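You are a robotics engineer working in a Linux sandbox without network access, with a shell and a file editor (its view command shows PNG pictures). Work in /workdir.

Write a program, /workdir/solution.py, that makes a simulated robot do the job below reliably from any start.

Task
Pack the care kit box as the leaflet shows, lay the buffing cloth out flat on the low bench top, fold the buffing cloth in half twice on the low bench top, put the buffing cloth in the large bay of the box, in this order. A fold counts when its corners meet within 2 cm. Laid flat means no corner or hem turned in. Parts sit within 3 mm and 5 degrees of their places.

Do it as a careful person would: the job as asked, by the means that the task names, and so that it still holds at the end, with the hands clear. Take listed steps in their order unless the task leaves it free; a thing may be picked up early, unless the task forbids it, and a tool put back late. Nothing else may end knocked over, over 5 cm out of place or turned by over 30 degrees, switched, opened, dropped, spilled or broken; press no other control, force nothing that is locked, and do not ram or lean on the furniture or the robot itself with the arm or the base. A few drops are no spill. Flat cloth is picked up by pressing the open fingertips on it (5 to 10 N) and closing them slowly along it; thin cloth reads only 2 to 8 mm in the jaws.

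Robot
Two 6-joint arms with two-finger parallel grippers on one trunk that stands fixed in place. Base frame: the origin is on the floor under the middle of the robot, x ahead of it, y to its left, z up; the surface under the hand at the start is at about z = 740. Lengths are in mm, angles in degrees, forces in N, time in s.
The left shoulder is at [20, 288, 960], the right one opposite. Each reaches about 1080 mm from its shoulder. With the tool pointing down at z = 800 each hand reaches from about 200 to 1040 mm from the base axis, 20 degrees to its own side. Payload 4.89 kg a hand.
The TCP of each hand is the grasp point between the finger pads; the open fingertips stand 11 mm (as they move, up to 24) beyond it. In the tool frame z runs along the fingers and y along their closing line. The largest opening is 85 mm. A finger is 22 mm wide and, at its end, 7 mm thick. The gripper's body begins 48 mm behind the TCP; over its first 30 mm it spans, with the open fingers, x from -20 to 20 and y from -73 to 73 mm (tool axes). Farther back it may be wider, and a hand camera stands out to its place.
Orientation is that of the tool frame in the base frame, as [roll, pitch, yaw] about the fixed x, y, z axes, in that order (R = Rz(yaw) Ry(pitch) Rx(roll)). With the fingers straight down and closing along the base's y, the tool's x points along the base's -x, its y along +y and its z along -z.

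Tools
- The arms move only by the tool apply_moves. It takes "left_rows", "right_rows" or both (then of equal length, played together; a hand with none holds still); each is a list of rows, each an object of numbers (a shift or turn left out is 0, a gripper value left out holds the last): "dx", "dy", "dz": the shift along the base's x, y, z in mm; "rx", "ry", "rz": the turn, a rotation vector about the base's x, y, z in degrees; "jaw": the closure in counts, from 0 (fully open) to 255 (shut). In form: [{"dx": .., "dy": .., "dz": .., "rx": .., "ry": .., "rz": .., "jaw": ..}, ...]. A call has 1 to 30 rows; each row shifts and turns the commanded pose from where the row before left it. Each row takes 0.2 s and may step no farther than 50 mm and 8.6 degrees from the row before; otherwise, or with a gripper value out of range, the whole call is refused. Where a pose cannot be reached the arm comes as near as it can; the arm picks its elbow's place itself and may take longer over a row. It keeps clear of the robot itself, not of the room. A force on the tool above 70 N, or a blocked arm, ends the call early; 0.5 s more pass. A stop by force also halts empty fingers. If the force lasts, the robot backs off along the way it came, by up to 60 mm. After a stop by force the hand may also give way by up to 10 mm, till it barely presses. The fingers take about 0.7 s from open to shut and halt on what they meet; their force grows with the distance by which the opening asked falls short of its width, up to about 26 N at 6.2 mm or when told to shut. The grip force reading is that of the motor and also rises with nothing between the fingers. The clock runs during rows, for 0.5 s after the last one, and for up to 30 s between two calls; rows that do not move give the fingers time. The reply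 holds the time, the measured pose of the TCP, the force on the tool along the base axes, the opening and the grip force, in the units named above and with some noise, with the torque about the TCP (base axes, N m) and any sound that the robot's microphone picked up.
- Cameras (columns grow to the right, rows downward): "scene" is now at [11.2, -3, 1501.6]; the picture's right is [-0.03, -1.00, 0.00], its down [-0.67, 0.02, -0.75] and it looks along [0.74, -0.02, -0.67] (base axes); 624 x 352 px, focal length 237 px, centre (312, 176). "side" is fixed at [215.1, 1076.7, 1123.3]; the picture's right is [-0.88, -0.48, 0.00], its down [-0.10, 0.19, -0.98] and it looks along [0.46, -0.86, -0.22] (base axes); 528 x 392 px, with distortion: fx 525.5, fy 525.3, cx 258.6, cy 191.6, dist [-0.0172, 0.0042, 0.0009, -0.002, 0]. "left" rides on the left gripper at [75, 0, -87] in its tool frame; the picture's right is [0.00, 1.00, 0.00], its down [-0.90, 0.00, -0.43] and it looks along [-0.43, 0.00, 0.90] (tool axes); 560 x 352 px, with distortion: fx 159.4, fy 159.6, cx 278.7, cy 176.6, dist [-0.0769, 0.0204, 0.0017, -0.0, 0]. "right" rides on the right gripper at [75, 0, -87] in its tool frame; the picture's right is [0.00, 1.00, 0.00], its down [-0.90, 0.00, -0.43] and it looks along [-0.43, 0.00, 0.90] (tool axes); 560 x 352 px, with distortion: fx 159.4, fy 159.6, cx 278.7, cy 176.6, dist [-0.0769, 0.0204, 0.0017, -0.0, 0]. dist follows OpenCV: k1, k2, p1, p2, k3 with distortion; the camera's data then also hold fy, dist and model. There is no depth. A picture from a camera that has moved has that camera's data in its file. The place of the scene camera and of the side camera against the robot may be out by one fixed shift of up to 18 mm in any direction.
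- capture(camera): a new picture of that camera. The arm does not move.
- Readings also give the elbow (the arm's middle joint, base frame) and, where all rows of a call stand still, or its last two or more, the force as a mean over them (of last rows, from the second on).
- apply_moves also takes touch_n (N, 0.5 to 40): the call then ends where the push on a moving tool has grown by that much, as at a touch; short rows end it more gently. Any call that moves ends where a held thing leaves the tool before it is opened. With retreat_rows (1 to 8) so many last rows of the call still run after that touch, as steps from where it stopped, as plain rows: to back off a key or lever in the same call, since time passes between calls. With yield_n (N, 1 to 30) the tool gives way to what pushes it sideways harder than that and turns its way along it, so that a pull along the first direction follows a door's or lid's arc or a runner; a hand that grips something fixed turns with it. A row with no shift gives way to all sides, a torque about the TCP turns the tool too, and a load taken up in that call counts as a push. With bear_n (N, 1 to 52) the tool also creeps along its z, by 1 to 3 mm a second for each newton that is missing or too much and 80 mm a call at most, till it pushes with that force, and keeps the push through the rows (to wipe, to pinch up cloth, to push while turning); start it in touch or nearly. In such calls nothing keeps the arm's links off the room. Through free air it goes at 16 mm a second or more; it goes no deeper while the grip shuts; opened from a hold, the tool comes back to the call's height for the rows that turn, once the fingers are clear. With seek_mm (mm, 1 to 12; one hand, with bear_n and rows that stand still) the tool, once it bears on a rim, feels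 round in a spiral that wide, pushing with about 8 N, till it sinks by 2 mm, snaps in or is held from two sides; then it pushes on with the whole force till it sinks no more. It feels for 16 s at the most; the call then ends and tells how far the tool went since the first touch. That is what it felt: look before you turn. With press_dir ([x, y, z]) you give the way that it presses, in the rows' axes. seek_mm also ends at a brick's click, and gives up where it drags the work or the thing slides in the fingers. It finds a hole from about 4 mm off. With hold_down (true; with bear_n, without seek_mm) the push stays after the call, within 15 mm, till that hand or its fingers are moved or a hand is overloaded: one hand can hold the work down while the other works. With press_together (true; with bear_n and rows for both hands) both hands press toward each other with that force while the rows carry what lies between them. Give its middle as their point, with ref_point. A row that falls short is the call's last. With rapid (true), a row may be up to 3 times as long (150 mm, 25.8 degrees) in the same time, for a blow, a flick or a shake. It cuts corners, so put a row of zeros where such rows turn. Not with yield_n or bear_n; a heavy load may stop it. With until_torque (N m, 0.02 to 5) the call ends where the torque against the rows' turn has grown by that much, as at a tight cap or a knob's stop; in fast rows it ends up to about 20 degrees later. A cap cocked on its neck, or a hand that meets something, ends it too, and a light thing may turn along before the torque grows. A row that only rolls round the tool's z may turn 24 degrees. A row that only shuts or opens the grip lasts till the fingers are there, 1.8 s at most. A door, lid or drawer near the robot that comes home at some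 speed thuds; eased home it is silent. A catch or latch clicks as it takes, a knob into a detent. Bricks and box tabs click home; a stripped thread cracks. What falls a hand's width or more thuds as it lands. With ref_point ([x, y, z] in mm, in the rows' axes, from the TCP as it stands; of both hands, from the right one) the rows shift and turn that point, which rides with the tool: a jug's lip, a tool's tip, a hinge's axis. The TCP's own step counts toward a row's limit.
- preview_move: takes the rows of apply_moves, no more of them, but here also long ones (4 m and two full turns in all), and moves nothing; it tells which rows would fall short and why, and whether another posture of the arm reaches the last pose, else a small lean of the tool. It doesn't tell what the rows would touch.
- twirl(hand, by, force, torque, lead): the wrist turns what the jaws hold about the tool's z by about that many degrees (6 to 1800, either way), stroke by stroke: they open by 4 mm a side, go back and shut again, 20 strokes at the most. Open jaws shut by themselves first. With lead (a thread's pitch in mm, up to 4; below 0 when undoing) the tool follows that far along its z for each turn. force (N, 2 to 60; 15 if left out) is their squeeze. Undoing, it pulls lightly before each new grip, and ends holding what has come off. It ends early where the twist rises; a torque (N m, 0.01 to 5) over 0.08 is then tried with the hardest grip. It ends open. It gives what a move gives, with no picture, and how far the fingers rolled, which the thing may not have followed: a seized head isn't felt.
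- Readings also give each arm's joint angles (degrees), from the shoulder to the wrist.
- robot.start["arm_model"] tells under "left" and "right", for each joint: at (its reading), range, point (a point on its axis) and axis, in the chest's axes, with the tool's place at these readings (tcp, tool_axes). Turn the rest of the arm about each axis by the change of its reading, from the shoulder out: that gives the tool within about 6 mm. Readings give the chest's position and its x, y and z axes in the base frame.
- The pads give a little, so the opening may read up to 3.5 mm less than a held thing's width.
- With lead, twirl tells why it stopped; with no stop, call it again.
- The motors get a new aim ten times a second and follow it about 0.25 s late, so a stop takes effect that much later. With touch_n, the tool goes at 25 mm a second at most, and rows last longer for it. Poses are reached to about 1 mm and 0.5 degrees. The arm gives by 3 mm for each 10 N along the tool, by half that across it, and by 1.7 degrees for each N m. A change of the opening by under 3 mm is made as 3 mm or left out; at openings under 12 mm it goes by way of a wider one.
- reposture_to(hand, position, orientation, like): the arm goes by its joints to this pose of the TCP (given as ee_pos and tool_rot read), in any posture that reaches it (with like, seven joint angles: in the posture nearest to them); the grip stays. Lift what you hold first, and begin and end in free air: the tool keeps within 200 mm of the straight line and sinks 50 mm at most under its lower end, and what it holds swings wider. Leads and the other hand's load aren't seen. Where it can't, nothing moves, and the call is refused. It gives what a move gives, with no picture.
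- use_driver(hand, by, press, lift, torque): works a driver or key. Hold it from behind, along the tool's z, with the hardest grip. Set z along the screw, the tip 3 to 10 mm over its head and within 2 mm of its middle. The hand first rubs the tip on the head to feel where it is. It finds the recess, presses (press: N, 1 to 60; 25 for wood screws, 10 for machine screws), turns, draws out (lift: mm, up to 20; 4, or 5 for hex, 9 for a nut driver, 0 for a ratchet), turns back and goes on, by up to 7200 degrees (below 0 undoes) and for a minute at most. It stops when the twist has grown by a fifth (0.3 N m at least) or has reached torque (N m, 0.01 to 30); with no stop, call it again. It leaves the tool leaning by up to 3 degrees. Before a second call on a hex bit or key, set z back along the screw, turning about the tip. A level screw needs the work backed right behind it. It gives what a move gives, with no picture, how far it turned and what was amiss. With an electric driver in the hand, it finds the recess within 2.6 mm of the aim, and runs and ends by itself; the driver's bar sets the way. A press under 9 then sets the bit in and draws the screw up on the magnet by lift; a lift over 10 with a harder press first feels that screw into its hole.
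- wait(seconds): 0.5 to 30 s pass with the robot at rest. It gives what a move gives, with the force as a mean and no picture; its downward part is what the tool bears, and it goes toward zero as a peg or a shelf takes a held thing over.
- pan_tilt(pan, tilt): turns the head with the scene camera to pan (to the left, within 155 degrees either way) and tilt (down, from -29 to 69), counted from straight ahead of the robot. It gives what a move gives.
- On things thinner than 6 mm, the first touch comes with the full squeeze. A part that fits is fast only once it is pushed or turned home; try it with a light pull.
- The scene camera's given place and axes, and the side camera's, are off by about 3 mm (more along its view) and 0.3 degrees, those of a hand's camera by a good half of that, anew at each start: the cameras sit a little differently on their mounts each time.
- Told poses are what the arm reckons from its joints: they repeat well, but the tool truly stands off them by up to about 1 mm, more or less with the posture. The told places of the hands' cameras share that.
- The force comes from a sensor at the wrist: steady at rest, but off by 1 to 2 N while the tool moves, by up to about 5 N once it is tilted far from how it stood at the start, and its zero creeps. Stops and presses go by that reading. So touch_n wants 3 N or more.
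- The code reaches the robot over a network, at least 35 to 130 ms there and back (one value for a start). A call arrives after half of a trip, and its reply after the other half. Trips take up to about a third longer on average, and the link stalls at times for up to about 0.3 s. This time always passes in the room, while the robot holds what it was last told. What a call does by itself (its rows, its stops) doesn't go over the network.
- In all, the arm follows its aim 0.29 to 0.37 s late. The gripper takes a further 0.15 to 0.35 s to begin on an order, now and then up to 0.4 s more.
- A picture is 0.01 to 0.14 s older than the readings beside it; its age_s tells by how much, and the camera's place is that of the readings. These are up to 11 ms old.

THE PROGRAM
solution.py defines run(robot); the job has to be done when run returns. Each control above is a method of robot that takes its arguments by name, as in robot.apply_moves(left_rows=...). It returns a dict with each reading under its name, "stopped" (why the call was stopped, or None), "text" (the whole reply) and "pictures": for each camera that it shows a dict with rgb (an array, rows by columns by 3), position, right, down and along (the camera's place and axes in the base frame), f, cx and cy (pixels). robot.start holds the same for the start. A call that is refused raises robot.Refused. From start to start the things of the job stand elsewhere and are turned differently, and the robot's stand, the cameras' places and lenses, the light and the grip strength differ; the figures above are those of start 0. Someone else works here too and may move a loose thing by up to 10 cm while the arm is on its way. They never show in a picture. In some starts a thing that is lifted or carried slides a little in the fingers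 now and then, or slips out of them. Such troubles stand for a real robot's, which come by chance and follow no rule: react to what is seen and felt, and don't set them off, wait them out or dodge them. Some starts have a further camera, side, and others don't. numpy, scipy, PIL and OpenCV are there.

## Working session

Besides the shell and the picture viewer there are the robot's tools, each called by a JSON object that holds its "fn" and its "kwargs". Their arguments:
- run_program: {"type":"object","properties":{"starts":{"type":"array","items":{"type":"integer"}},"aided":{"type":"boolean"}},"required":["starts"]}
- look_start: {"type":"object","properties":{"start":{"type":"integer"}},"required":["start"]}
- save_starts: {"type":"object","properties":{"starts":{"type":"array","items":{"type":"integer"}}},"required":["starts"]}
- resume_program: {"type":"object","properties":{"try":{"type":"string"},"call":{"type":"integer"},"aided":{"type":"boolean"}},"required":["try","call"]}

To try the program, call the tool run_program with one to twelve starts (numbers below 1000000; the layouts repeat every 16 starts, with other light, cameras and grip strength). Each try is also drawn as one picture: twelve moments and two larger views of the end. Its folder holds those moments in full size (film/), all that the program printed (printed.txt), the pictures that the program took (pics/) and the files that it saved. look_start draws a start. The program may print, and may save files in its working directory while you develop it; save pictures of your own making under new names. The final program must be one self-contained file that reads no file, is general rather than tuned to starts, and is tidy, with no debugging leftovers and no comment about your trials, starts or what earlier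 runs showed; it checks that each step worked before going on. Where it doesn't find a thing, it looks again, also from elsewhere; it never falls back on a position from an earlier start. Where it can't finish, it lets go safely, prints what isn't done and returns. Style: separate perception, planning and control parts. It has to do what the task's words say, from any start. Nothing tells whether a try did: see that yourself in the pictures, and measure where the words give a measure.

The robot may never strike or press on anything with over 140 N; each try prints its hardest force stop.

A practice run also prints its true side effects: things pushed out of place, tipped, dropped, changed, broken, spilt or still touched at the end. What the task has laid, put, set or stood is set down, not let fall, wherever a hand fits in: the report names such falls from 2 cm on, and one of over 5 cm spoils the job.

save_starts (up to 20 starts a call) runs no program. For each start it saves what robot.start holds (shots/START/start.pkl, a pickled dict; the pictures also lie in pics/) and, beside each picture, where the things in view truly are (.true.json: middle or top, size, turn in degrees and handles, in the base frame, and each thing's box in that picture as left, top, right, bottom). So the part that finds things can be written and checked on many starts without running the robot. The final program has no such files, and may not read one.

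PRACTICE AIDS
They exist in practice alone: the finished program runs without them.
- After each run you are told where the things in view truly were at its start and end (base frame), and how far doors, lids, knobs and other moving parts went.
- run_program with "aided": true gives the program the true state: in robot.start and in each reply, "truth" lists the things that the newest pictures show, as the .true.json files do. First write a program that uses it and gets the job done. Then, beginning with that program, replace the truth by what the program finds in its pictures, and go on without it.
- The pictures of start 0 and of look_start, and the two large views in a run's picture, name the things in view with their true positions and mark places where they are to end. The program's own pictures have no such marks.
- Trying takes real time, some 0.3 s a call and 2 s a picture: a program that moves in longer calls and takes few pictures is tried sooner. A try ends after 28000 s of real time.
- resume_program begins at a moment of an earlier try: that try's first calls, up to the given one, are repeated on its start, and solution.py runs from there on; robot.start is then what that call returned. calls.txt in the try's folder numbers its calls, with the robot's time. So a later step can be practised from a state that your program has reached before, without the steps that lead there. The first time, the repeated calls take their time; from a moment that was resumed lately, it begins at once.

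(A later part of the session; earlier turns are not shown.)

```bash
cd /workdir; cat dev/p00_head.py dev/p90_run.py dev/p44_pack.py
```

```text
"""Packs the care kit box, then spreads the buffing cloth, folds it twice and lays it in the large bay."""
import contextlib
import functools
import heapq
import itertools
import math
from dataclasses import dataclass

import cv2
import numpy as np
from scipy import ndimage, optimize, spatial
from scipy.spatial.transform import Rotation

# ======================================================================================
# Geometry (mm, degrees, base frame)
# ======================================================================================
HANDS = ("left", "right")
X, Y, Z = np.eye(3)
DOWN = np.diag([-1.0, 1.0, -1.0])       # fingers straight down, camera on the robot's side


class Failed(Exception):
    """A step could not be done."""


def vec(*values):
    return np.array(values, float)


def unit(v):
    v = np.asarray(v, float)
    return v / max(np.linalg.norm(v), 1e-12)


def norm(v):
    return float(np.linalg.norm(v))


def at_height(p, z):
    return vec(p[0], p[1], z)


def heading(degrees):
    return vec(math.cos(math.radians(degrees)), math.sin(math.radians(degrees)), 0)


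def bearing(v):
    return math.degrees(math.atan2(v[1], v[0]))


def wrap(degrees, period=360.0):
    return (degrees + period / 2) % period - period / 2


def turn(rotvec):
    return cv2.Rodrigues(np.radians(np.asarray(rotvec, float)))[0]


def turn_of(matrix):
    return np.degrees(Rotation.from_matrix(matrix).as_rotvec())


def angle_between(a, b):
    return math.degrees(math.acos(np.clip(unit(a) @ unit(b), -1, 1)))


def frame_from(z, y):
    """Rotation whose z axis is z and whose y axis is as near to y as it can be."""
    z = unit(z)
    y = unit(y - (y @ z) * z)
    return np.column_stack([np.cross(y, z), y, z])


@dataclass
class Pose:
    p: np.ndarray
    R: np.ndarray

    def __matmul__(self, other):
        return Pose(self.p + self.R @ other.p, self.R @ other.R)

    def inverse(self):
        return Pose(-self.R.T @ self.p, self.R.T)

    def to_world(self, points):
        return np.asarray(points, float) @ self.R.T + self.p

    def to_local(self, points):
        return (np.asarray(points, float) - self.p) @ self.R

    def shifted(self, shift):
        return Pose(self.p + shift, self.R)

    def raised(self, height):
        return self.shifted(height * Z)

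    def backed(self, distance):
        return self.shifted(-distance * self.R[:, 2])

    def toward(self, other, share):
        return Pose(self.p + share * (other.p - self.p), turn(share * turn_of(other.R @ self.R.T)) @ self.R)


def tool_down(p, yaw=0.0, lean=None):
    """Tool pose with the fingers down, turned by yaw; lean tips the fingers that way, by its length in degrees."""
    R = turn(yaw * Z) @ DOWN
    if lean is not None:
        R = turn(np.cross(lean, Z)) @ R
    return Pose(np.asarray(p, float), R)



# ======================================================================================
# The job
# ======================================================================================
class Job:
    """The steps in their order, and how far they have got."""
    CLOTH_STEPS = ("laying the cloth out flat and folding it", "folding the cloth again", "putting the cloth in the box")
    PATIENCE = 2400.0       # seconds

    def __init__(self, robot):
        self.body, self.scene = Body(robot), Scene()
        self.eyes = Eyes(self.body, self.scene)
        self.packer = Packer(self.body, self.eyes, self.scene)
        self.hands = ClothHands(self.body, self.eyes, self.scene)
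        self.spreader, self.folder = Spreader(self.hands), Folder(self.hands)
        self.cloth_steps_done = 0

    def get_ready(self):
        """Brings the box within the right hand's reach, calibrates both hands' cameras on it and finds the parts."""
        self.eyes.park("right")
        self.calibrate("left")
        self.packer.slide_box(PACKING_Y)
        self.calibrate("right")
        self.eyes.survey(PARTS)

    def calibrate(self, hand):
        for _ in range(3):
            self.eyes.find_box(hand)
            if self.eyes.calibrate(hand):
                return
        raise Failed("the box can't be made out")

    def unpacked(self):
        return [part for part in PARTS if part not in self.scene.packed]

    def pack_box(self):
        """Packs what is not in the box, till a look finds all the parts in their seats."""
        for _ in range(3):
            if self.unpacked() and not is_at_work(self.scene, PACKING_Y):
                self.packer.slide_box(PACKING_Y)
            for part in self.unpacked():
                self.packer.pack(part)
            self.eyes.check_packed()
            if not self.unpacked():
                return
        raise Failed("parts don't stay in their seats")

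    def next_cloth_step(self):
        """Checks the last fold and does the step after it; begins anew if the cloth doesn't lie as it should."""
        folded = self.folder.measure(self.cloth_steps_done) if self.cloth_steps_done else None
        if folded is None:
            self.cloth_steps_done = 0
            self.folder.first_fold(self.spreader.spread())
        elif self.cloth_steps_done == 1:
            self.folder.second_fold(*folded)
        else:
            self.folder.stow(*folded)
            if not self.folder.is_stowed():
                raise Failed("the cloth does not lie neatly in the bay")
        self.cloth_steps_done += 1

    def work_cloth(self):
        afresh = True
        while self.cloth_steps_done < len(self.CLOTH_STEPS):
            try:
                if afresh:
                    self.hands.drop()
                    self.packer.slide_box(ASIDE_Y)
                self.next_cloth_step()
                afresh = False
            except Failed:
                afresh = True
            if self.body.reading["time_s"] > self.PATIENCE and self.cloth_steps_done < 2:
                self.hands.drop()
                raise Failed("the cloth would not lie as it should")

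    def undone(self):
        return [f"packing the {part.name}" for part in self.unpacked()] + list(self.CLOTH_STEPS[self.cloth_steps_done:])

    def clear_hands(self):
        for hand in HANDS:
            with contextlib.suppress(Failed):
                self.body.let_go(hand)
                self.eyes.park(hand)


def run(robot):
    job = Job(robot)
    try:
        job.get_ready()
        job.pack_box()
        job.work_cloth()
        job.pack_box()
    except Exception as trouble:        # whatever it is, the hands have to let go safely
        print(f"Stopped: {trouble}. Not done: {', '.join(job.undone()) or 'the last check'}.")
    else:
        print("The box is packed, and the folded cloth lies in its large bay.")
    job.clear_hands()


# ======================================================================================
# Control: packing the rigid parts
# ======================================================================================
TRIES = ((0, 0), (0, 0), (0, 0.7), (0, -0.7), (0, 0), (0.7, 0), (-0.7, 0))      # offsets from a seat as seen
JIGGLE = ((1, 0), (0, 1), (-1, 0), (-1, 0), (0, -1), (0, -1), (1, 0), (1, 0), (0, 1), (-1, 0))


class Packer:
    """The left hand slides the box; the right one fetches the parts and fits them in."""

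    def __init__(self, body, eyes, scene):
        self.body, self.eyes, self.scene = body, eyes, scene
        self.held = None        # the pose of the carried part in the frame of the tool that holds it

    def slide_box(self, y):
        """Slides the box to this y near the front edge, its small bay toward the robot."""
        goal = box_goal(self.scene, y)
        self.eyes.park("right")
        for _ in range(6):
            self.eyes.find_box("left")
            if is_at_work(self.scene, y):
                self.eyes.park("left")
                return
            tools = plan_box_drag(self.body.arms["left"], self.scene, goal)
            self.eyes.travel("left", way_in(tools[0], self.scene.skyline(tools[0].p, tools[0].p, 250) + 85)[0], jaw=BOX_OPENING)
            self.body.move("left", tools[0].raised(25))
            if not self.body.touch("left", tools[0], 8) and 6 < self.body.set_jaw("left", 0) < 12:
                if not self.body.follow({"left": tools[1:]}, step=22):
                    self.scene.put_box(goal)
            self.body.set_jaw("left", BOX_OPENING)
            self.body.follow({"left": [self.body.pose("left").raised(70)]})
        raise Failed("the box could not be moved to its working place")

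    def pack(self, part):
        may_fit, trouble, offsets = True, None, itertools.cycle(TRIES)
        for _ in range(20):
            try:
                views = self.eyes.locate(part)
                kind, pick = plan_move(self.body.arms["right"], self.scene, part, may_fit)
                self.take(part, pick, views)
                may_fit = True
                if kind == "hand over":
                    self.hand_over(part, pick.hold)
                    self.put_aside("left", part)
                    self.eyes.park("left")
                elif kind == "set":
                    self.set_down("right", part, pick.goal)
                elif not self.fit_in(part, pick.goal, offsets):
                    raise Failed(f"the {part.name} would not go in")
                elif self.press_home(part):
                    self.scene.places[part] = self.scene.seat(part)
                    self.scene.packed.append(part)
                    return
                else:
                    may_fit = False
                    self.eyes.find_box("right")
            except Failed as failure:
                trouble = failure
                self.recover(part)
        raise Failed(f"the {part.name} is not in its place ({trouble})")

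    def recover(self, part):
        """Empties the hands and makes sure of the box."""
        if self.held is not None and self.body.holds("right"):
            with contextlib.suppress(Failed):
                self.put_aside("right", part)
        for hand in HANDS:
            self.body.let_go(hand)
        self.held = None
        self.eyes.park("left")
        self.eyes.find_box("right")
        if not is_at_work(self.scene, PACKING_Y, 2.5):
            self.slide_box(PACKING_Y)

    def take(self, part, pick, views):
        """Grips a part, after a last look from over it."""
        planned = self.scene.places[part]
        above, near, _ = way_in(pick.tool, CLEAR_Z)
        self.eyes.travel("right", above, jaw=pick.opening)
        self.body.move("right", near.raised(min(35, above.p[2] - near.p[2])))
        view = self.eyes.view("right")
        if any(self.scene.has_gone(p, [view]) for p in PARTS if p in self.scene.places and norm(self.scene.places[p].p - planned.p) < 120):
            raise Failed(f"the {part.name} or a neighbour has moved")
        pose = fit_edges(part, views + [view], planned, (2, 2, 2, 3, 3, 3), self.scene.solids(without=part)).pose
        tool = pose @ planned.inverse() @ pick.tool
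        self.body.move("right", tool.backed(APPROACH))
        if self.body.touch("right", tool, 6) and norm(self.body.pose("right").p - tool.p) > 3:
            self.body.follow({"right": [tool.backed(APPROACH)]})
            raise Failed(f"the hand met something at the {part.name}")
        if not -3.6 < self.body.set_jaw("right", 0) - pick.hold.width < 2.5:
            raise Failed(f"the {part.name} is not in the fingers")
        held = self.body.pose("right").inverse() @ tool @ pick.hold.tool.inverse()
        self.held = Pose(held.p + (pick.hold.tool.inverse().p - held.p) * Y, held.R)
        del self.scene.places[part]

    def hanging(self, hand):
        return self.body.pose(hand) @ self.held

    def carry(self, hand, part, goal):
        """Carries the part, low over the things on the bench, till it hangs in this pose."""
        self.body.move(hand, self.body.plumb(hand, -15), step=15)
        start, load = self.body.aims[hand], self.held.to_world(part.skin)
        self.body.move(hand, *plan_carry(self.body.arms[hand], self.scene, self.body.joints(hand), start, goal @ self.held.inverse(), load), step=35)

    def check_hold(self, hand, part, view):
        """Notes how the part sits in the fingers, where it may have slid."""
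        if not self.body.holds(hand):
            raise Failed(f"the {part.name} slipped from the fingers")
        tool = self.body.pose(hand)
        steady = fit_edges(part, [view], tool @ self.held, (1.5, 1.5, 0.15, 0.15, 0.15, 0.4), (), tool.R)
        slid = best_fit(part, [view], tool @ self.held, (4, 0.5, 5, 0.3, 6, 0.3), (), tool.R)
        self.held = tool.inverse() @ (slid if slid.count > 1.3 * steady.count + 3 else steady).pose

    def set_down(self, hand, part, goal):
        self.carry(hand, part, goal.raised(25))
        self.check_hold(hand, part, self.eyes.view(hand))
        tool = goal @ self.held.inverse()
        self.body.move(hand, tool.raised(8))
        self.body.touch(hand, tool.raised(-8), 4)
        self.scene.places[part] = self.hanging(hand)
        self.release(hand)

    def put_aside(self, hand, part):
        hold = Hold(self.held.inverse(), self.body.opening(hand), 0)
        goal = placing(self.body.arms[hand], self.scene, part, hold, standing_spots(self.scene, part))
        if goal is None:
            raise Failed(f"there is no room for the {part.name}")
        self.set_down(hand, part, goal)

    def release(self, hand):
        self.held = None
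        self.body.set_jaw(hand, self.body.opening(hand) + 11)
        self.body.move(hand, *way_in(self.body.pose(hand), CLEAR_Z)[1::-1])

    def hand_over(self, part, hold):
        """Passes a slab from the right hand to the left, which then holds it by its upper edge."""
        pose, taking = plan_handover(self.scene, part, hold)
        self.carry("right", part, pose)
        self.check_hold("right", part, self.eyes.view("right"))
        tool = self.hanging("right") @ taking.tool
        self.eyes.travel("left", tool.backed(80), jaw=taking.width + 30)
        self.body.move("left", tool.backed(30))
        if self.body.touch("left", tool, 8) or not self.body.is_at("left", tool) or abs(self.body.set_jaw("left", 0) - taking.width) > 3.6:
            raise Failed(f"the left hand missed the {part.name}")
        self.body.set_jaw("right", hold.width + 20)
        self.body.move("right", self.body.pose("right").backed(70))
        self.eyes.park("right")
        self.held = taking.tool.inverse()
        if taking.tool.R[2, 2] > 0:
            self.held = self.held @ Pose(np.zeros(3), turn(180 * X))

    def sight(self, part):
        """From one picture: the pose of the part in the hand, and its seat."""
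        view = self.eyes.view("right")
        self.check_hold("right", part, view)
        hanging = [(part, self.hanging("right"))]
        box = self.scene.places[BOX]
        if not (self.scene.refit_box([view], box, hanging) or self.scene.find_box([view], around(box.p, 130), hanging)):
            raise Failed("the box is out of sight")
        return self.hanging("right"), self.scene.seat(part)

    def line_up(self, part, stance, height):
        """Brings the part in the hand to a pose (given against its seat), but this much higher, as nearly as the arm can."""
        for _ in range(4):
            hanging, seat = self.sight(part)
            wanted = (seat @ stance).raised(height)
            miss = np.abs(wanted.p - hanging.p)
            if miss[:2].max() < 0.6 and miss[2] < 1.5 and (part in WELLS or np.abs(turn_of(wanted.R @ hanging.R.T)).max() < 0.35):
                return
            tool = wanted @ self.held.inverse()
            if miss[:2].max() > 8:
                self.body.move("right", self.body.plumb("right", hanging.p[2] - wanted.p[2] - 20), tool.raised(20), step=20)
            if miss.max() > 3:
                self.body.move("right", tool, step=20)
            else:
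                self.body.nudge("right", tool)

    def fit_in(self, part, goal, offsets):
        """Lowers a part into its seat and lets go; tells whether it went in. If not, it is still in the hand."""
        depth = RACK.depth if part in WELLS else BOX.depth
        stance, gripped = self.scene.seat(part).inverse() @ goal, self.held
        self.carry("right", part, goal.raised(depth + 25))
        self.sight(part)
        for along, across in itertools.islice(offsets, 3):
            if norm(turn_of(self.held.R @ gripped.R.T)) > 5:
                return False
            self.line_up(part, stance.shifted(vec(along, across, 0)), depth + (8 if part in WELLS else 5))
            hover = self.body.pose("right").p[2]
            if self.enter_well(part) if part in WELLS else self.enter_box(part):
                self.scene.places[part] = self.scene.seat(part)
                self.release("right")
                return True
            swivelled = self.above(part) < depth - 8        # with one end on the rim and the other one deep in
            self.body.move("right", self.body.plumb("right", self.body.pose("right").p[2] - hover), step=10)
            if swivelled:
                return False
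        return False

    def above(self, part):
        return self.hanging("right").p[2] - self.scene.seat(part).p[2]

    def descend(self, part, height, force):
        """Lowers the part in the hand to this height over its seat; tells whether it met something."""
        return self.body.touch("right", self.body.plumb("right", self.above(part) - height), force, step=4)

    def jiggle(self, sinking):
        self.body.send({"right": [{"dx": dx, "dy": dy, "dz": -sinking / len(JIGGLE)} for dx, dy in JIGGLE] + [{}]})

    def bottom(self, part, depth):
        """Lowers a part that has entered its seat as far as the fingers can follow; returns how far it fell short."""
        tips = self.body.pose("right").to_world([(x, 0, fingertip(self.body.opening("right"))) for x in (-11, 11)])[:, 2].min()
        room = tips - (self.scene.seat(part).p[2] - part.height / 2 + depth) - 2
        lowest = -1.5 if part is DIVIDER else max(self.above(part) - room, -1.5)
        if self.above(part) > max(lowest, 0) + 1:
            self.descend(part, lowest, 6)
        return self.above(part) - max(lowest, 0)

    def enter_box(self, part):
        """A slab swivels in the fingers before a rim is felt, so it always goes in with a jiggle."""
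        self.descend(part, BOX.depth - 1.2, 3)
        self.jiggle(1.5)
        self.jiggle(2.0)
        return self.bottom(part, BOX.depth) < 5

    def enter_well(self, part):
        if self.descend(part, RACK.depth - 8, 3):
            rim = self.above(part)
            self.jiggle(1.5)
            if self.descend(part, rim - 8, 4) and self.above(part) > rim - 3:
                self.body.send({"right": [{}, {}]}, bear_n=7, seek_mm=3, press_dir=[0, 0, -1])
            if self.above(part) > max(rim - 5, RACK.depth - 6):
                return False
        self.bottom(part, RACK.depth)
        return True

    def press_home(self, part):
        """Presses a part down with the shut fingers; tells whether its top is as low as it should be, and it looks right."""
        seat = self.scene.seat(part)
        top = seat.to_world((RACK_BRIDGE if part is RACK else 0, 0, part.height / 2))
        tool = tool_down(top + fingertip(0) * Z, min((-90, 90), key=lambda yaw: abs(yaw - bearing(-self.body.pose("right").R[:, 0]))))
        self.eyes.travel("right", Pose(at_height(tool.p, CLEAR_Z + 15), tool.R), jaw=0)
        view = self.eyes.view("right")
        self.scene.refit_box([view], self.scene.places[BOX], [(part, seat)])
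        if norm(self.scene.seat(part).p - seat.p) > 8 or colour_match(part, [view], self.scene.seat(part), self.scene.solids(without=part)) < 0:
            return False
        tool = tool.shifted(self.scene.seat(part).p - seat.p)
        self.body.move("right", tool.raised(18))
        met = self.body.touch("right", tool.raised(-6), 7, step=4)
        height = self.body.pose("right").p[2] - tool.p[2]
        self.body.move("right", self.body.plumb("right", self.body.pose("right").p[2] - CLEAR_Z))
        return met and -4.5 < height < 2
```

```bash
cd /workdir; cat dev/p40_ctl.py dev/p42_eyes.py dev/p34_cloth_plan.py
```

```text
# ======================================================================================
# Control: moving the arms
# ======================================================================================
ROW_KEYS = ("dx", "dy", "dz", "rx", "ry", "rz")


def jaw_counts(opening):
    return int(round(np.clip((85 - opening) * 2.95, 0, 255))) if opening > 0 else 255


class Body:
    """The robot's two arms."""
    ROW_MM, ROW_DEG, ROWS_PER_CALL = 45.0, 8.0, 29

    def __init__(self, robot):
        self.robot = robot
        self.reading = robot.start
        self.arms = {hand: Kinematics(robot.start, hand) for hand in HANDS}
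        self.aims = {hand: self.pose(hand) for hand in HANDS}       # the commanded poses, which the rows add to

    def pose(self, hand):
        angles = self.reading[hand + "_tool_rot"]
        return Pose(vec(*self.reading[hand + "_ee_pos"]), Rotation.from_euler("xyz", angles, degrees=True).as_matrix())

    def joints(self, hand):
        return np.array(self.reading[hand + "_joint angles"], float)[Kinematics.ACTIVE]

    def opening(self, hand):
        return self.reading[hand + "_opening"]

    def squeeze(self, hand):
        return self.reading[hand + "_finger_force"]

    def holds(self, hand):
        return self.squeeze(hand) > 3 and self.opening(hand) > 0.7

    def send(self, rows, **options):
        """Plays rows ({hand: list}); returns why they stopped early, or None."""
        try:
            self.reading = self.robot.apply_moves(**{hand + "_rows": r for hand, r in rows.items()}, **options)
        except self.robot.Refused as refusal:
            raise Failed(f"a move was refused: {refusal}") from refusal
        for hand in rows:
            aim, now = self.aims[hand], self.pose(hand)
            for row in rows[hand]:
                change = vec(*(row.get(key, 0) for key in ROW_KEYS))
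                aim = Pose(aim.p + change[:3], turn(change[3:]) @ aim.R)
            on_track = norm(now.p - aim.p) < 1.3 and norm(turn_of(now.R @ aim.R.T)) < 0.6
            self.aims[hand] = aim if on_track and not self.reading["stopped"] else now
        return self.reading["stopped"]

    def _leg(self, hand, start, first, goal):
        """The poses between two as a function of the share done, turning the way the wrist can; and the turn's size."""
        arm = self.arms[hand]
        last = arm.solve(goal)
        if first is None or last is None or abs(last[5] - first[5]) < 100:
            return (lambda share: start.toward(goal, share)), norm(turn_of(goal.R @ start.R.T)), last
        before, after = (turn_of(pose.R @ arm.forward(joints)[0].R.T) for pose, joints in ((start, first), (goal, last)))

        def between(share):
            R = turn(before + share * (after - before)) @ arm.forward(first + share * (last - first))[0].R
            return Pose(start.p + share * (goal.p - start.p), R)
        marks = [between(share).R for share in np.linspace(0, 1, 13)]
        return between, 12 * max(norm(turn_of(b @ a.T)) for a, b in zip(marks, marks[1:])), last

    def rows(self, paths, step):
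        """Rows that take each hand through its poses ({hand: list}, of equal length), together."""
        rows = {hand: [] for hand in paths}
        now = {hand: self.aims[hand] for hand in paths}
        joints = {hand: self.joints(hand) for hand in paths}
        for goals in zip(*paths.values()):
            legs, count = {}, 1
            for hand, goal in zip(paths, goals):
                legs[hand], angle, joints[hand] = self._leg(hand, now[hand], joints[hand], goal)
                count = max(count, math.ceil(norm(goal.p - now[hand].p) / step), math.ceil(angle / self.ROW_DEG))
            for hand in paths:
                for share in np.arange(1, count + 1) / count:
                    pose = legs[hand](share)
                    change = np.r_[pose.p - now[hand].p, turn_of(pose.R @ now[hand].R.T)]
                    rows[hand].append(dict(zip(ROW_KEYS, map(float, change))))
                    now[hand] = pose
        return rows

    def follow(self, paths, step=ROW_MM, jaw=None, **options):
        """Moves the hands through their poses; returns why they stopped early, or None."""
        rows = self.rows(paths, step)
        for hand in rows:
            if jaw is not None:
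                rows[hand][0]["jaw"] = jaw_counts(jaw)
            rows[hand].append({})
        for first in range(0, len(next(iter(rows.values()))), self.ROWS_PER_CALL):
            stopped = self.send({hand: r[first:first + self.ROWS_PER_CALL] for hand, r in rows.items()}, **options)
            if stopped:
                return stopped
        return None

    def go(self, paths, **options):
        """Like follow, in free air: the hands have to arrive."""
        if self.follow(paths, **options):
            raise Failed("a hand was stopped on its way")
        for hand, path in paths.items():
            if not self.is_at(hand, path[-1]):
                self.follow({hand: path[-1:]})
            if not self.is_at(hand, path[-1]):
                raise Failed(f"the {hand} hand did not get to its place")

    def move(self, hand, *poses, **options):
        self.go({hand: list(poses)}, **options)

    def is_at(self, hand, goal):
        now = self.pose(hand)
        return norm(now.p - goal.p) < 6 and norm(turn_of(goal.R @ now.R.T)) < 3

    def plumb(self, hand, distance):
        """The pose straight under the commanded one."""
        return self.aims[hand].raised(-distance)

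    def nudge(self, hand, goal):
        """Moves by the small difference to a pose, whatever gap there is between the commanded and the measured one."""
        aim, now = self.aims[hand], self.pose(hand)
        self.move(hand, Pose(aim.p + goal.p - now.p, goal.R @ now.R.T @ aim.R))

    def touch(self, hand, goal, force=4.0, step=ROW_MM):
        """Moves toward a pose; tells whether the hand met something on the way."""
        return bool(self.follow({hand: [goal]}, step=step, touch_n=force))

    def set_jaw(self, hand, opening):
        self.send({hand: [{"jaw": jaw_counts(opening)}, {}]})
        return self.opening(hand)

    def let_go(self, hand):
        """Lowers whatever the hand holds till it rests, opens the fingers and draws back."""
        now = self.pose(hand)
        if self.holds(hand):
            self.touch(hand, Pose(at_height(now.p, BENCH_Z), now.R), 4)
        self.set_jaw(hand, min(self.opening(hand) + 12, 85))
        if self.pose(hand).p[2] < CLEAR_Z:
            self.follow({hand: way_in(self.pose(hand), CLEAR_Z)[1::-1]})


# ======================================================================================
# Control: looking
# ======================================================================================
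LOOK_Z = CLEAR_Z - 10 - CAMERA[2]
PARKED = {"left": tool_down((470, 470, 980)), "right": tool_down((470, -540, 980))}


class Eyes:
    """Takes the hands' cameras where they are needed and keeps the scene up to date."""

    def __init__(self, body, scene):
        self.body, self.scene = body, scene
        self.mounts = {hand: None for hand in HANDS}

    def view(self, hand):
        picture = self.body.robot.capture(camera=hand)["pictures"][hand]
        return View(picture, self.mounts[hand], self.body.pose(hand), self.body.opening(hand))

    def travel(self, hand, goal, **options):
        """Takes an empty hand up, over everything and to a pose that is clear of everything."""
        now = self.body.pose(hand)
        rise = [now.raised(CLEAR_Z - now.p[2])] if now.p[2] < CLEAR_Z - 5 else []
        self.body.move(hand, *rise, goal, **options)

    def park(self, hand):
        if not self.body.is_at(hand, PARKED[hand]):
            self.travel(hand, PARKED[hand])

    def look(self, hand, eye, target, **options):
        self.travel(hand, viewpoint(self.body.arms[hand], self.body.pose(hand), vec(*eye), vec(*target), **options), jaw=85)
        return self.view(hand)

    def calibrate(self, hand):
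        """Finds how the hand's camera sits by looking at the empty box with the wrist turned several ways."""
        middle, views = self.scene.places[BOX].p, []
        for shift, yaws in ((-50, (-60, -75, -90)), (0, (0, 15, -15)), (60, (0, 15, -15)), (0, (90, 75, 105))):
            views.append(self.look(hand, at_height(middle + shift * Y, LOOK_Z), middle, yaws=yaws))
        if not self.scene.find_box(views[1:3], around(middle, 130)):
            return False
        self.mounts[hand] = fit_mount(views, on_bench(self.scene.places[BOX]))
        if self.mounts[hand] is None:
            return False
        for view in views:
            view.remount(self.mounts[hand])
        self.scene.front = find_front_edge(views) or self.scene.front
        return self.scene.front is not None and self.scene.refit_box(views, self.scene.places[BOX]) and self.scene.orient_box(views)

    def find_box(self, hand):
        """Looks for the box at its last place, then all over the hand's side of the bench."""
        if BOX in self.scene.places:
            box = self.scene.places[BOX]
            view = self.look(hand, at_height(box.p, LOOK_Z + 50), box.p)
            if self.scene.refit_box([view], box) or self.scene.find_box([view], around(box.p, 130)):
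                return
        views = []
        for x, y in ((780, 130), (740, 0), (740, 300), (860, 130)):
            views.append(self.look(hand, (x, y, 1080), (x + 30, y, BENCH_Z)))
            if len(views) > 1 and self.scene.find_box(views, ((640, -150), (1050, 420))):
                return
        raise Failed("the box wasn't found")

    def survey(self, parts):
        """Finds the job board, the cloth and these parts, looking over more of the bench for those that are missing."""
        front, views, missing = self.scene.front, [], list(parts)
        for part in parts:
            self.scene.places.pop(part, None)
        for rows, region in (((-130, -380, -620), ((front, -800), (front + 500, -230))), ((80, -250, -500), ((front, -820), (front + 520, 260)))):
            stops = [(front + 110, y, 20) for y in rows] + [(front + 250, y, 90) for y in rows[:0:-1]]
            views += [self.look("right", (x, y, 1030), (x + ahead, y, BENCH_Z)) for x, y, ahead in stops]
            self.scene.find_board(views, ((front + 100, -720), (front + 330, -330)))
            self.scene.cloth = cloth_footprint(views, front)
            missing = [part for part in sorted(missing, key=lambda part: -len(part.skin)) if not self.scene.find_part(part, views, region)]
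            if not missing:
                return
        if parts[0] in missing:
            raise Failed(f"the {parts[0].name} wasn't found")

    def inspect(self, part):
        """Looks at a part from two sides; tells whether it is near its last place. Its neighbours are checked too."""
        pose = self.scene.places[part]
        lengthwise = pose.R[:, 2] if part in WELLS else pose.R[:, 0]
        across = unit(np.cross(Z, lengthwise)) if abs(lengthwise[2]) < 0.8 else Y
        spread = 120 if part is TIN and tilt_of(pose) < 50 else 70
        eyes = [at_height(pose.p + side * spread * across, LOOK_Z) for side in (1, -1)]
        eyes.sort(key=lambda eye: norm(eye - self.body.pose("right").to_world(CAMERA)))
        views = [self.look("right", eye, pose.p) for eye in eyes]
        for other in PARTS:
            if other is not part and other in self.scene.places and other not in self.scene.packed and self.scene.has_gone(other, views):
                self.scene.find_part(other, views, around(self.scene.places[other].p, 130))
        return views if self.scene.find_part(part, views, around(pose.p, 130)) else None

    def check_packed(self):
        """Looks into the box from two sides, and strikes off the parts that are no longer in their seats."""
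        hand, other = HANDS if self.scene.places[BOX].p[1] > (PACKING_Y + ASIDE_Y) / 2 else HANDS[::-1]
        self.park(other)
        self.find_box(hand)
        rack = self.scene.seat(RACK).p
        views = [self.look(hand, at_height(rack + shift, LOOK_Z + 20), rack) for shift in (vec(60, -50, 0), vec(20, 60, 0))]
        for part in [part for part in self.scene.packed if self.scene.has_gone(part, views)]:
            self.scene.packed.remove(part)

    def locate(self, part):
        """Close views of a part, whose place in the scene is then exact."""
        for _ in range(3):
            if part in self.scene.places:
                last = self.scene.places[part].p
                views = self.inspect(part) if self.body.arms["right"].reaches(tool_down(at_height(last - 150 * X, CLEAR_Z))) else None
                if views and norm(self.scene.places[part].p - last) < 30:
                    return views
                if views:
                    continue
            self.survey([part] + [other for other in PARTS if other is not part and other not in self.scene.packed])
        raise Failed(f"the {part.name} wasn't found")


# ======================================================================================
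# Planning: the cloth
# ======================================================================================
SIDES = {"left": 1, "right": -1}
CLOTH_Y = -55.0         # the middle of the stretch of bench on which the cloth is worked
PINCH_OPENING = 40.0
OVERHANG = 21.0         # how far a hem is drawn over the front edge to be gripped
HEM_INSET = 17.0        # from a corner to the middle of the fingers that take it
HEM_PITCH = 18.0        # the fingers point down by this much when they take it
FOLD_LIMIT = 16.0       # the outline may show corners this far apart, which leaves room for what it can't show
TURN_SLIP = 0.03        # the share of a turn that the cloth doesn't follow


def tips_down(p, yaw, lean=None):
    """The tool pose that has the shut fingertips at p."""
    return tool_down(p, yaw, lean).backed(fingertip(0))


def tips_reaching(arm, p, yaw):
    """Like tips_down, leaning outward as far as the arm needs to."""
    outward = unit(at_height(p - arm.base, 0))
    for lean in range(0, 70, 5):
        tool = tips_down(p, yaw, lean * outward)
        if arm.reaches(tool, tool.shifted(12 * outward)):
            return tool
    raise Failed("the cloth is out of reach")


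def hem_tool(p, pitch, yaw, camera_side, toe=0.0):
    """The tool pose with the fingertips at p, pointing along yaw and pitched down, one finger above the other.
    Toe swings the hand out to the camera's side, to make room for the other one."""
    z = heading(yaw) * math.cos(math.radians(pitch)) - Z * math.sin(math.radians(pitch))
    R = frame_from(z, np.cross(z, camera_side * heading(yaw + 90)))
    return Pose(np.asarray(p, float), R @ turn(-toe * Y)).backed(fingertip(0))


def reachable_hem_tool(arm, p, pitch, camera_side, toe=0.0):
    """Like hem_tool, pointing ahead and pitched less if the arm needs that."""
    tools = [hem_tool(p, pitch - less, 0, camera_side, toe) for less in (0, 4, 8, 12, 16, 24)]
    return next((tool for tool in tools if arm.reaches(tool.shifted(5 * X))), tools[0])


def toe_for(places):
    """The toe that hands need which work at these two places."""
    return float(np.clip((160 - norm(np.subtract(*places))) / 4.5, 0, 15))


@dataclass
class Pinch:
    tool: Pose          # with the open fingertips on the cloth
    yaw: float
    out: float          # bearing of the corner's diagonal

    def yaw_for(self, out):
        """The tool's yaw with which the pinched corner points this way."""
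        return self.yaw + wrap(out - self.out)


def plan_pinch(arm, corner, later):
    """The best way to pinch a corner that is later to point along this bearing; None if it is out of reach."""
    out, options = bearing(corner.out), []
    hems = [heading(out + 135), heading(out - 135)]
    for skew, flip, lean in itertools.product((0, 22, -22, 45, -45), (0, 180), (0, 10, 20, 30)):
        along = heading(out + skew)
        p = at_height(corner.p + sum((13 + 13 * abs(np.cross(along, hem)[2])) * hem for hem in hems), CLOTH_Z)
        yaw = wrap(out + skew + flip)
        pinch = Pinch(tool_down(p, yaw, lean * along * np.sign(along @ (p - arm.base))).backed(fingertip(PINCH_OPENING)), yaw, out)
        then = wrap(pinch.yaw_for(later))
        inward = max(0, math.sin(math.radians(then)) * np.sign(arm.base[1]))       # the camera toward the other hand
        options.append((abs(skew) / 45 + lean / 12 + (then / 90) ** 2 + 2 * inward, pinch))
    for _, pinch in sorted(options, key=lambda option: option[0]):
        if arm.reaches(pinch.tool, pinch.tool.raised(-10), pinch.tool.raised(70)):
            return pinch
    return None


def is_in_box(scene, outline):
    return (block_distance(scene.places[BOX].to_local(outline.points)[:, :2], BOX.half[:2]) < -5).sum() > 100


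def tip_of(points, direction):
    """The farthest of an outline's points in a direction, taken for a corner."""
    p = points[np.argmax(points @ direction)]
    return Corner(p, unit(p - points[np.linalg.norm(points - p, axis=1) < 45].mean(axis=0)), 9.0)


def first_hold(sight, tries):
    """The place of the cloth that most likely is a true corner; the next likely one after each vain try."""
    points = sight.outline.points
    corners = [corner for corner in sight.corners if corner.flaw < 2]
    if sight.openness() > 0.33:         # it has been laid, so its sharp tips are corners too
        corners = [tip_of(points, unit(max(points - sight.outline.core, key=norm))), tip_of(points, -X)] + corners
    return corners[tries % len(corners)] if corners else tip_of(points, -X)


def second_hold(outline, held):
    """Where to take cloth that trails from a held corner: at a neighbouring corner if one shows, else where the
    hem comes out of the far fold, so that the greater part hangs on one side."""
    points = outline.points[outline.sure]
    reach = np.linalg.norm((points - held)[:, :2], axis=1)
    axis = unit(at_height(points[reach.argmax()] - held, 0))
    for corner in outline.corners():
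        aside = np.cross(corner.p - held, axis)[2]
        if abs(aside) > 25 and corner.flaw < (1.3 if aside > 0 else 0.9) and 200 < norm(corner.p - held) < 290:
            return corner
    return tip_of(points[reach > min(205, reach.max() - 30)], heading(bearing(axis) - 68))


def hem_frame(ends):
    """The pose of the middle of a hem ({hand: Corner}), its x into the cloth; and the hem's length."""
    along = ends["left"].p - ends["right"].p
    return level_pose((ends["left"].p + ends["right"].p) / 2, bearing(along) - 90), norm(along)


def best_hem(sight):
    """The ends ({hand: Corner}) of the best stretch of hem that runs from a true corner, on the near side or a flank; or None."""
    options = []
    for corner, (hand, other) in itertools.product([c for c in sight.corners if c.flaw < 1.6], (HANDS, HANDS[::-1])):
        p = sight.outline.edge_end(corner, SIDES[hand])
        end = next((c for c in sight.corners if norm(c.p - p) < 28), Corner(p, unit(p - corner.p), 9.0))
        ends = {hand: corner, other: end}
        frame, length = hem_frame(ends)
        askew = abs(bearing(frame.R[:, 0]))
        if 190 < length < CLOTH_SIDE + 28 and askew < 115:
            options.append((corner.flaw + min(end.flaw, 3) / 2 + askew / 40 + abs(CLOTH_SIDE - length) / 60, ends))
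    return min(options, key=lambda option: option[0])[1] if options else None


def hem_insets(ends):
    """From each end of a hem to the middle of the fingers that take it. They leave free what may be turned under there."""
    length = hem_frame(ends)[1]
    if length < CLOTH_SIDE - 16 and all(end.flaw < 2 for end in ends.values()):
        return dict.fromkeys(HANDS, min(HEM_INSET + CLOTH_SIDE - length, (length - 120) / 2, 60))
    return {hand: HEM_INSET if end.flaw < 2 else 38.0 for hand, end in ends.items()}


def slide_paths(arms, frames, presses, front):
    """Tool poses that slide the cloth through some level poses. Presses are {hand: (point in its frame, yaw)}."""
    paths, yaw = {hand: [] for hand in presses}, bearing(frames[0].R[:, 0])
    for start, goal in zip(frames, frames[1:]):
        swing = wrap(bearing(goal.R[:, 0]) - bearing(start.R[:, 0])) * (1 + TURN_SLIP * (len(presses) == 1))
        for share in np.linspace(0, 1, 2 + int(abs(swing) / 15)):
            frame = level_pose(start.p + share * (goal.p - start.p), yaw + share * swing)
            nearest = min(frame.to_world(point)[0] for point, _ in presses.values())
            frame = frame.shifted(max(front + 22 - nearest, 0) * (0 < share < 1) * X)
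            for hand, (point, turned) in presses.items():
                paths[hand].append(tips_reaching(arms[hand], at_height(frame.to_world(point), CLOTH_Z), turned + bearing(frame.R[:, 0])))
        yaw += swing
    return paths


def sheet_frame(corners):
    """The pose of a rectangle's middle, its x from the edge of the first and last corner across it; and its size."""
    across, along = corners[1] + corners[2] - corners[0] - corners[3], corners[2] + corners[3] - corners[0] - corners[1]
    return level_pose(corners.mean(axis=0), bearing(across + np.cross(along, Z))), vec(norm(across), norm(along)) / 2


def sheet_ends(frame, size):
    """The ends ({hand: Corner}) of the near edge of a rectangle."""
    return {hand: Corner(frame.to_world((-size[0] / 2, SIDES[hand] * size[1] / 2, 0)), frame.R @ heading(180 - 45 * SIDES[hand]), 0.0) for hand in HANDS}


def landings(span, margins, targets, folds):
    """Where fingertips that hold a hem, span apart, end so that its corners fall on the targets; by hand.
    In the second fold the hem springs on a little when let go, and the cloth's own corners are all on the right."""
    spring, anchor = (vec(3, 0, 0), 0.5) if folds == 1 else (vec(9, 2, 0), 0.1)
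    left, right = (targets[hand] - margins[hand] - spring for hand in HANDS)
    along = unit(left - right)
    right = right + anchor * (norm(left - right) - span) * along
    return {"left": right + span * along, "right": right}
```

```bash
cd /workdir; cat dev/x_short.py dev/x_dbg.py dev/x_clog.py dev/x_tc.py dev/c5.py dev/build.sh dev/brief.sh dev/cbrief.sh dev/pshow.py; ls runs/043_start10 runs/043_start10/film; dev/cbrief.sh 043_start10 | tail -30
```

```text
Job.PATIENCE = 1900
# ---- development logging (not in the final program)
import time, pickle, traceback
LOG=open('log.txt','w'); CTX={'truth':{}, 'n':0, 'views':[]}
def log(*a): print(*a,file=LOG,flush=True)
def rr(v,n=1): return '['+' '.join('%.*f'%(n,x) for x in v)+']'
def ps(P): return rr(P.p)+' yaw %.2f tilt %.1f'%(bearing(P.R[:,0]),tilt_of(P))
TN={'divider':'box divider','rack':'well rack','bottle':'board oil bottle','tin':'beeswax tin','applicator':'wax applicator','cork':'sanding cork','box':'care kit box'}
def tr(shape):
    t=CTX['truth'].get(TN.get(shape.name)); return 'TRUE %s y%d t%d'%(rr(t['centre'],0),t['yaw'],t['tilt']) if t else ''
class Spy:
    def __init__(s,r): s.r=r; s.start=r.start; s.Refused=r.Refused
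    def __getattr__(s,k):
        f=getattr(s.r,k)
        def g(**o):
            L=f(**o); CTX['n']+=1
            for t in L.get('truth') or []: CTX['truth'][t['name']]=t
            if k=='apply_moves':
                H=[h for h in HANDS if h+'_rows' in o]; oo={a:b for a,b in o.items() if 'rows' not in a}
                log('   .',CTX['n'],L['time_s'],*['%s%s o%.1f/%.0f F%s'%(h[0],rr(L[h+'_ee_pos']),L[h+'_opening'],L[h+'_finger_force'],rr(L.get(h+'_mean force',L[h+'_ft_force']))) +(' T'+rr(L[h+'_ft_torque'],2) if L['stopped'] else '') for h in H],oo or '',(L['stopped'] or '')[:90],*[l[:100] for l in L['text'].split('\n') if 'sound' in l or 'first touch' in l or 'short' in l])
            return L
        return g
def spy(owner,name,say=None):
    f=getattr(owner,name) if not isinstance(owner,dict) else owner[name]
    def g(*a,**k):
        t0=time.process_time()
        try: r=f(*a,**k)
        except Failed as e: log('!!',name,'FAILED',e); raise
        except Exception:
            if owner is Job: log(traceback.format_exc())
            raise
        log(name,say(r,*a,**k) if say else '','(%.1fs)'%(time.process_time()-t0)); return r
    if isinstance(owner,dict): owner[name]=g
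    else: setattr(owner,name,g)
from dataclasses import astuple
_view=Eyes.view
def view(self,hand):
    pic=self.body.robot.capture(camera=hand)['pictures'][hand]; v=View(pic,self.mounts[hand],self.body.pose(hand),self.body.opening(hand)); v.n=CTX['n']
    pickle.dump(dict(n=v.n,pic=pic,hand=hand,mount=self.mounts[hand] and astuple(self.mounts[hand]),tool=astuple(self.body.pose(hand)),opening=self.body.opening(hand),truth=dict(CTX['truth']),front=self.scene.front,places={s.name:astuple(p) for s,p in self.scene.places.items()},packed=[p.name for p in self.scene.packed]),open('views.pkl','ab')); log('   view',v.n,hand,rr(v.camera.p,0)); return v
Eyes.view=view
_best=best_fit
def best_fit(shape,views,*a,**k):
    f=_best(shape,views,*a,**k); CTX['fit']='sup %.2f/%d'%(f.support,f.count); return f
spy(Eyes,'calibrate',lambda r,s,h:'%s %s %s front %s'%(h,r,s.mounts[h] and rr(s.mounts[h].p)+rr(turn_of(s.mounts[h].R),2),s.scene.front))
spy(Scene,'refit_box',lambda r,s,V,*a,**k:'%s %s %s %s'%(r,CTX['fit'],ps(s.places[BOX]) if r else '',tr(BOX)))
spy(Scene,'refit_part',lambda r,s,p,V,g:'%s %s %s %s %s'%(p.name,[v.n for v in V],'col %.2f sup %.2f/%d'%s.last,ps(s.places[p]) if r else 'NO '+ps(g[0]),tr(p)))
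spy(globals(),'plan_move',lambda r,a,s,p,m:'%s %s tool %s z%s x%s open %.0f hold %s goal %s'%(p.name,r[0],rr(r[1].tool.p),rr(r[1].tool.R[:,2],2),rr(r[1].tool.R[:,0],2),r[1].opening,rr(r[1].hold.tool.p),r[1].goal and ps(r[1].goal)))
hs=lambda P:rr(P.p,2)+rr(turn_of(P.R@DOWN if abs(P.R[0,0]+1)<1 else P.R@np.diag([1.,-1,-1])),2)
spy(Packer,'take',lambda r,s,*a:hs(s.held)); spy(Packer,'check_hold',lambda r,s,*a:hs(s.held)+' '+CTX['fit'])
spy(Packer,'sight',lambda r,*a:'seat '+ps(r[1])+' rel '+rr(r[1].to_local(r[0].p),2)+' %.2f'%wrap(bearing(r[0].R[:,0])-bearing(r[1].R[:,0]),180)); [spy(Packer,n,lambda r,s,p:'%s %s off %s'%(p.name,r,rr(s.scene.seat(p).to_local(s.hanging('right').p),2))) for n in ('enter_box','enter_well')]
spy(Packer,'press_home',lambda r,s,p:'%s %s %s %s'%(p.name,r,ps(s.scene.seat(p)),tr(p))); spy(Packer,'pack',lambda r,s,p:p.name+' DONE t=%.0f'%s.body.reading['time_s']); spy(Packer,'set_down'); spy(Packer,'hand_over'); spy(Packer,'fit_in',lambda r,*a:r); spy(Eyes,'locate'); spy(Packer,'slide_box')
[spy(Job,n,lambda r,s:'t=%.0f'%s.body.reading['time_s']) for n in ('get_ready','pack_box','work_cloth','next_cloth_step')]; spy(Eyes,'check_packed',lambda r,s:len(s.scene.packed))
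_run=run
def run(robot):
    try: _run(Spy(robot))
    except Exception: log(traceback.format_exc()); print('CRASH',traceback.format_exc().strip().split('\n')[-1])
# cloth logging (development only)
def tc():
    t=CTX['truth'].get('buffing cloth'); return 'TRUE '+' '.join(rr(c,0) for c in t['own_corners'])+' top %.0f open %.2f'%(t['top_z'],t['lies_open']) if t else ''
def gaps():
    t=CTX['truth'].get('buffing cloth')
    if not t: return ''
    c=np.array(t['own_corners']); return 'GAPS '+rr(sorted(norm(c[i]-c[j]) for i,j in itertools.combinations(range(4),2)),0)
cs=lambda c:'%s %.0f f%.1f'%(rr(c.p[:2],0),bearing(c.out),c.flaw) if c else 'None'
tm=lambda r,s,*a,**k:'t=%.0f'%s.body.reading['time_s']
spy(ClothHands,'find',lambda r,s,*a:('open %.2f uneven %.1f '%(r.openness(),r.unevenness())+' | '.join(map(cs,r.corners[:4]))+' '+tc()) if not a else 'close')
spy(ClothHands,'pinch',lambda r,s,h,c,o,**k:'%s %s yaw %.0f lean %.0f o%.1f/%.0f %s'%(h,cs(c),r.yaw,angle_between(r.tool.R[:,2],-Z),s.body.opening(h),s.body.squeeze(h),tc()))
spy(ClothHands,'look_again',lambda r,s,h,c,*a:'%s exp %s seen %s %s'%(h,cs(c),cs(r),tc()))
spy(ClothHands,'grip_hem',lambda r,s,*a,**k:' '.join('y%.0f o%.1f/%.0f'%(r[h][1],s.body.opening(h),s.body.squeeze(h)) for h in r))
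spy(ClothHands,'slide'); spy(ClothHands,'drop'); spy(ClothHands,'trail',lambda r,s,h,y:'%s yaw %.0f'%(h,y))
for n in ('turn_over','open_out','swing','fetch'): spy(Spreader,n,tm)
spy(Spreader,'lay',lambda r,s,*a,**k:'apart %.0f'%norm(np.subtract(*(s.body.pose(h).to_world(24*Z) for h in HANDS)))); spy(Spreader,'spread',lambda r,s:'FLAT t=%.0f'%s.body.reading['time_s'])
spy(ClothSight,'misfold',lambda r,s,n:'%d %.1f %s %s'%(n,r,gaps(),tc()))
spy(Folder,'measure',lambda r,s,*a:r and '%s size %s'%(ps(r[0]),rr(r[1]))); spy(Folder,'stow',tm); spy(Folder,'fold_over',tm); spy(Folder,'is_stowed',lambda r,s:r)
spy(globals(),'best_hem',lambda r,s:r and 'L %s R %s'%(cs(r['left']),cs(r['right'])))
spy(ClothHands,'end_at_edge',lambda r,s,v,e,*a:'exp %s seen %s %s'%(cs(e),cs(r),tc()))
# truth snapshots at sub-steps (development only)
def TC(s,tag):
    s.body.robot.capture(camera='scene'); log('>>',tag,gaps(),tc())
def after(owner,name,tag,before=None):
    f=getattr(owner,name)
    def g(s,*a,**k):
        if before: TC(s,before)
        r=f(s,*a,**k); TC(s,tag); return r
    setattr(owner,name,g)
after(ClothHands,'grip_hem','gripped'); after(ClothHands,'set_hem','patted','landed')
_send=Body.send
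def send(s,rows,**o):
    r=_send(s,rows,**o); first=next(iter(rows.values()))[0]
    if first.get('jaw') in (jaw_counts(48),jaw_counts(28)) and len(first)==1: CTX['rel']=1
    elif CTX.pop('rel',0): s.robot.capture(camera='scene'); log('>> released',gaps(),tc())
    return r
Body.send=send
def run(robot):
    job=Job(robot); scene=job.scene; scene.front=610.25
    job.eyes.mounts={'left':Pose(vec(-.4,2.6,-5.5),turn((-.1,.09,-.04))),'right':Pose(vec(-1.5,1.2,-1.1),turn((-.14,.03,.02)))}
    scene.places[BOX]=level_pose((770,305,756),90); scene.cloth=vec(790,-55,740)[None]
    job.eyes.park('right'); job.eyes.find_box('left'); job.cloth_steps_done=STEP; Spreader.ROUNDS=1
    while job.cloth_steps_done<3: job.next_cloth_step()
STEP=0
#!/bin/bash
# build.sh [exp files...]: concatenates the parts (and experiment files) into solution.py
cd /workdir; cat dev/p[0-9]*.py "$@" > solution.py; python3 -c "import ast;ast.parse(open('solution.py').read())"
#!/bin/bash
# brief.sh run : short digest of a packing log
grep -E '^(enter_|check_packed|plan_move|!!|press_home|pack|calibrate|fit_in|hand_over|set_down|Traceback)|left the tool' runs/$1/log.txt | sed -E 's/ \([0-9.]+s\)$//; s/ hold .*//' | cut -c1-${2:-130}
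#!/bin/bash
grep -E '^(find|best_hem|swing|fetch|misfold|is_stowed|>>|end_at_edge|pinch|look_again|measure|grip_hem|slide |drop|trail|turn_over|open_out|lay|spread|fold|stow|!!|Traceback)|left the tool' runs/$1/log.txt | sed -E 's/ \([0-9.]+s\)$//; s/ TRUE.*open/ T/' | cut -c1-${2:-150}
# pshow.py out cols run:n[,n..] ... : enlarged, contrast-stretched crops around the cloth with the true corners
exec(open('/workdir/dev/lib.py').read())
ims=[]; K=float(os.environ.get('K',3)); R=int(os.environ.get('R',75))
for a in sys.argv[3:]:
    r,ns=a.split(':'); V=loadviews(r)
    for n in map(int,ns.split(',')):
        v=V[n]; t=v.e['truth']['buffing cloth']; c=np.array(t['own_corners'],float)
        v.rgb=(255*(v.rgb/np.percentile(v.rgb[greenness(v)>0.25][:,1],99.5)/1.1).clip(0,1)).astype('f4')
        mid=vec(*t['centre']) if not os.environ.get('C') else c.mean(axis=0)
        im=crop(v,mid,R,int(K),[(v.project(c),(0,0,255))]); cv2.putText(im,'%s %d'%(r[4:],n),(2,14),0,.5,(0,0,255),1); ims.append(im)
save(sys.argv[1],ims,int(sys.argv[2]))
runs/043_start10:
calls.txt
film
film.png
log.txt
pics
printed.txt
solution.py
views.pkl

runs/043_start10/film:
00_0s.png
01_25s.png
02_50s.png
03_82s.png
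04_111s.png
05_145s.png
06_188s.png
07_236s.png
08_277s.png
09_322s.png
10_359s.png
11_419s.png
>> released GAPS [6 10 279 282 282 285] T 0.50
>> patted GAPS [2 10 282 283 285 286] T 0.50
fold_over t=288
find close
misfold 1 8.9 GAPS [2 10 282 283 285 286] T 0.50
measure [810.6 -47.4 744.5] yaw -1.95 tilt 0.0 size [141.9 290.6]
slide 
end_at_edge exp [589 16] 135 f0.0 seen [592 22] 135 f0.0 T 0.51
end_at_edge exp [589 -126] -135 f0.0 seen [591 -121] -135 f0.0 T 0.51
grip_hem y5 o1.9/42 y-104 o1.9/43
>> gripped GAPS [6 9 281 286 286 291] T 0.50
look_again left exp [882 22] 45 f0.0 seen [895 9] 30 f2.2 T 0.27
look_again right exp [881 -121] -45 f0.0 seen [879 -132] -48 f0.3 T 0.27
>> landed GAPS [4 8 42 43 46 47] T 0.26
>> released GAPS [6 8 9 9 11 12] T 0.26
>> patted GAPS [6 8 8 8 10 11] T 0.26
fold_over t=341
find close
misfold 2 4.3 GAPS [6 8 8 8 10 11] T 0.26
measure [815.7 -60.1 744.5] yaw -2.27 tilt 0.0 size [143.0 146.8]
slide 
end_at_edge exp [585 73] 135 f0.0 seen [589 76] 135 f0.0 T 0.25
end_at_edge exp [585 -73] -135 f0.0 seen [585 -68] -135 f0.0 T 0.25
grip_hem y4 o3.0/43
>> gripped GAPS [6 7 9 9 10 12] T 0.25
>> released GAPS [3 9 9 12 14 14] T 0.25
stow t=416
find close
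misfold 2 3.0 GAPS [3 7 8 12 12 13] T 0.26
is_stowed True
```

```bash
cd /workdir; grep -n "view " runs/043_start10/log.txt | tail -5; grep -E "^misfold" runs/043_start10/log.txt | tail -1; ls -la runs/043_start10/pics | tail -5
```

```text
89:   view 66 right [814 -11 1001]
101:   view 74 right [556 -1 938]
112:   view 82 left [727 273 1060]
123:   view 91 left [799 253 1004]
125:   view 93 left [800 358 1005]
misfold 2 3.0 GAPS [3 7 8 12 12 13] TRUE [868 387 747] [865 387 748] [870 388 754] [871 376 752] top 771 open 0.26 (0.0s)
-rw-r--r-- 1 agent agent 321642 Jan  1  1970 230_scene.png
-rw-r--r-- 1 agent agent    269 Jan  1  1970 235_left.json
-rw-r--r-- 1 agent agent 312163 Jan  1  1970 235_left.png
-rw-r--r-- 1 agent agent    269 Jan  1  1970 237_left.json
-rw-r--r-- 1 agent agent 312015 Jan  1  1970 237_left.png
```

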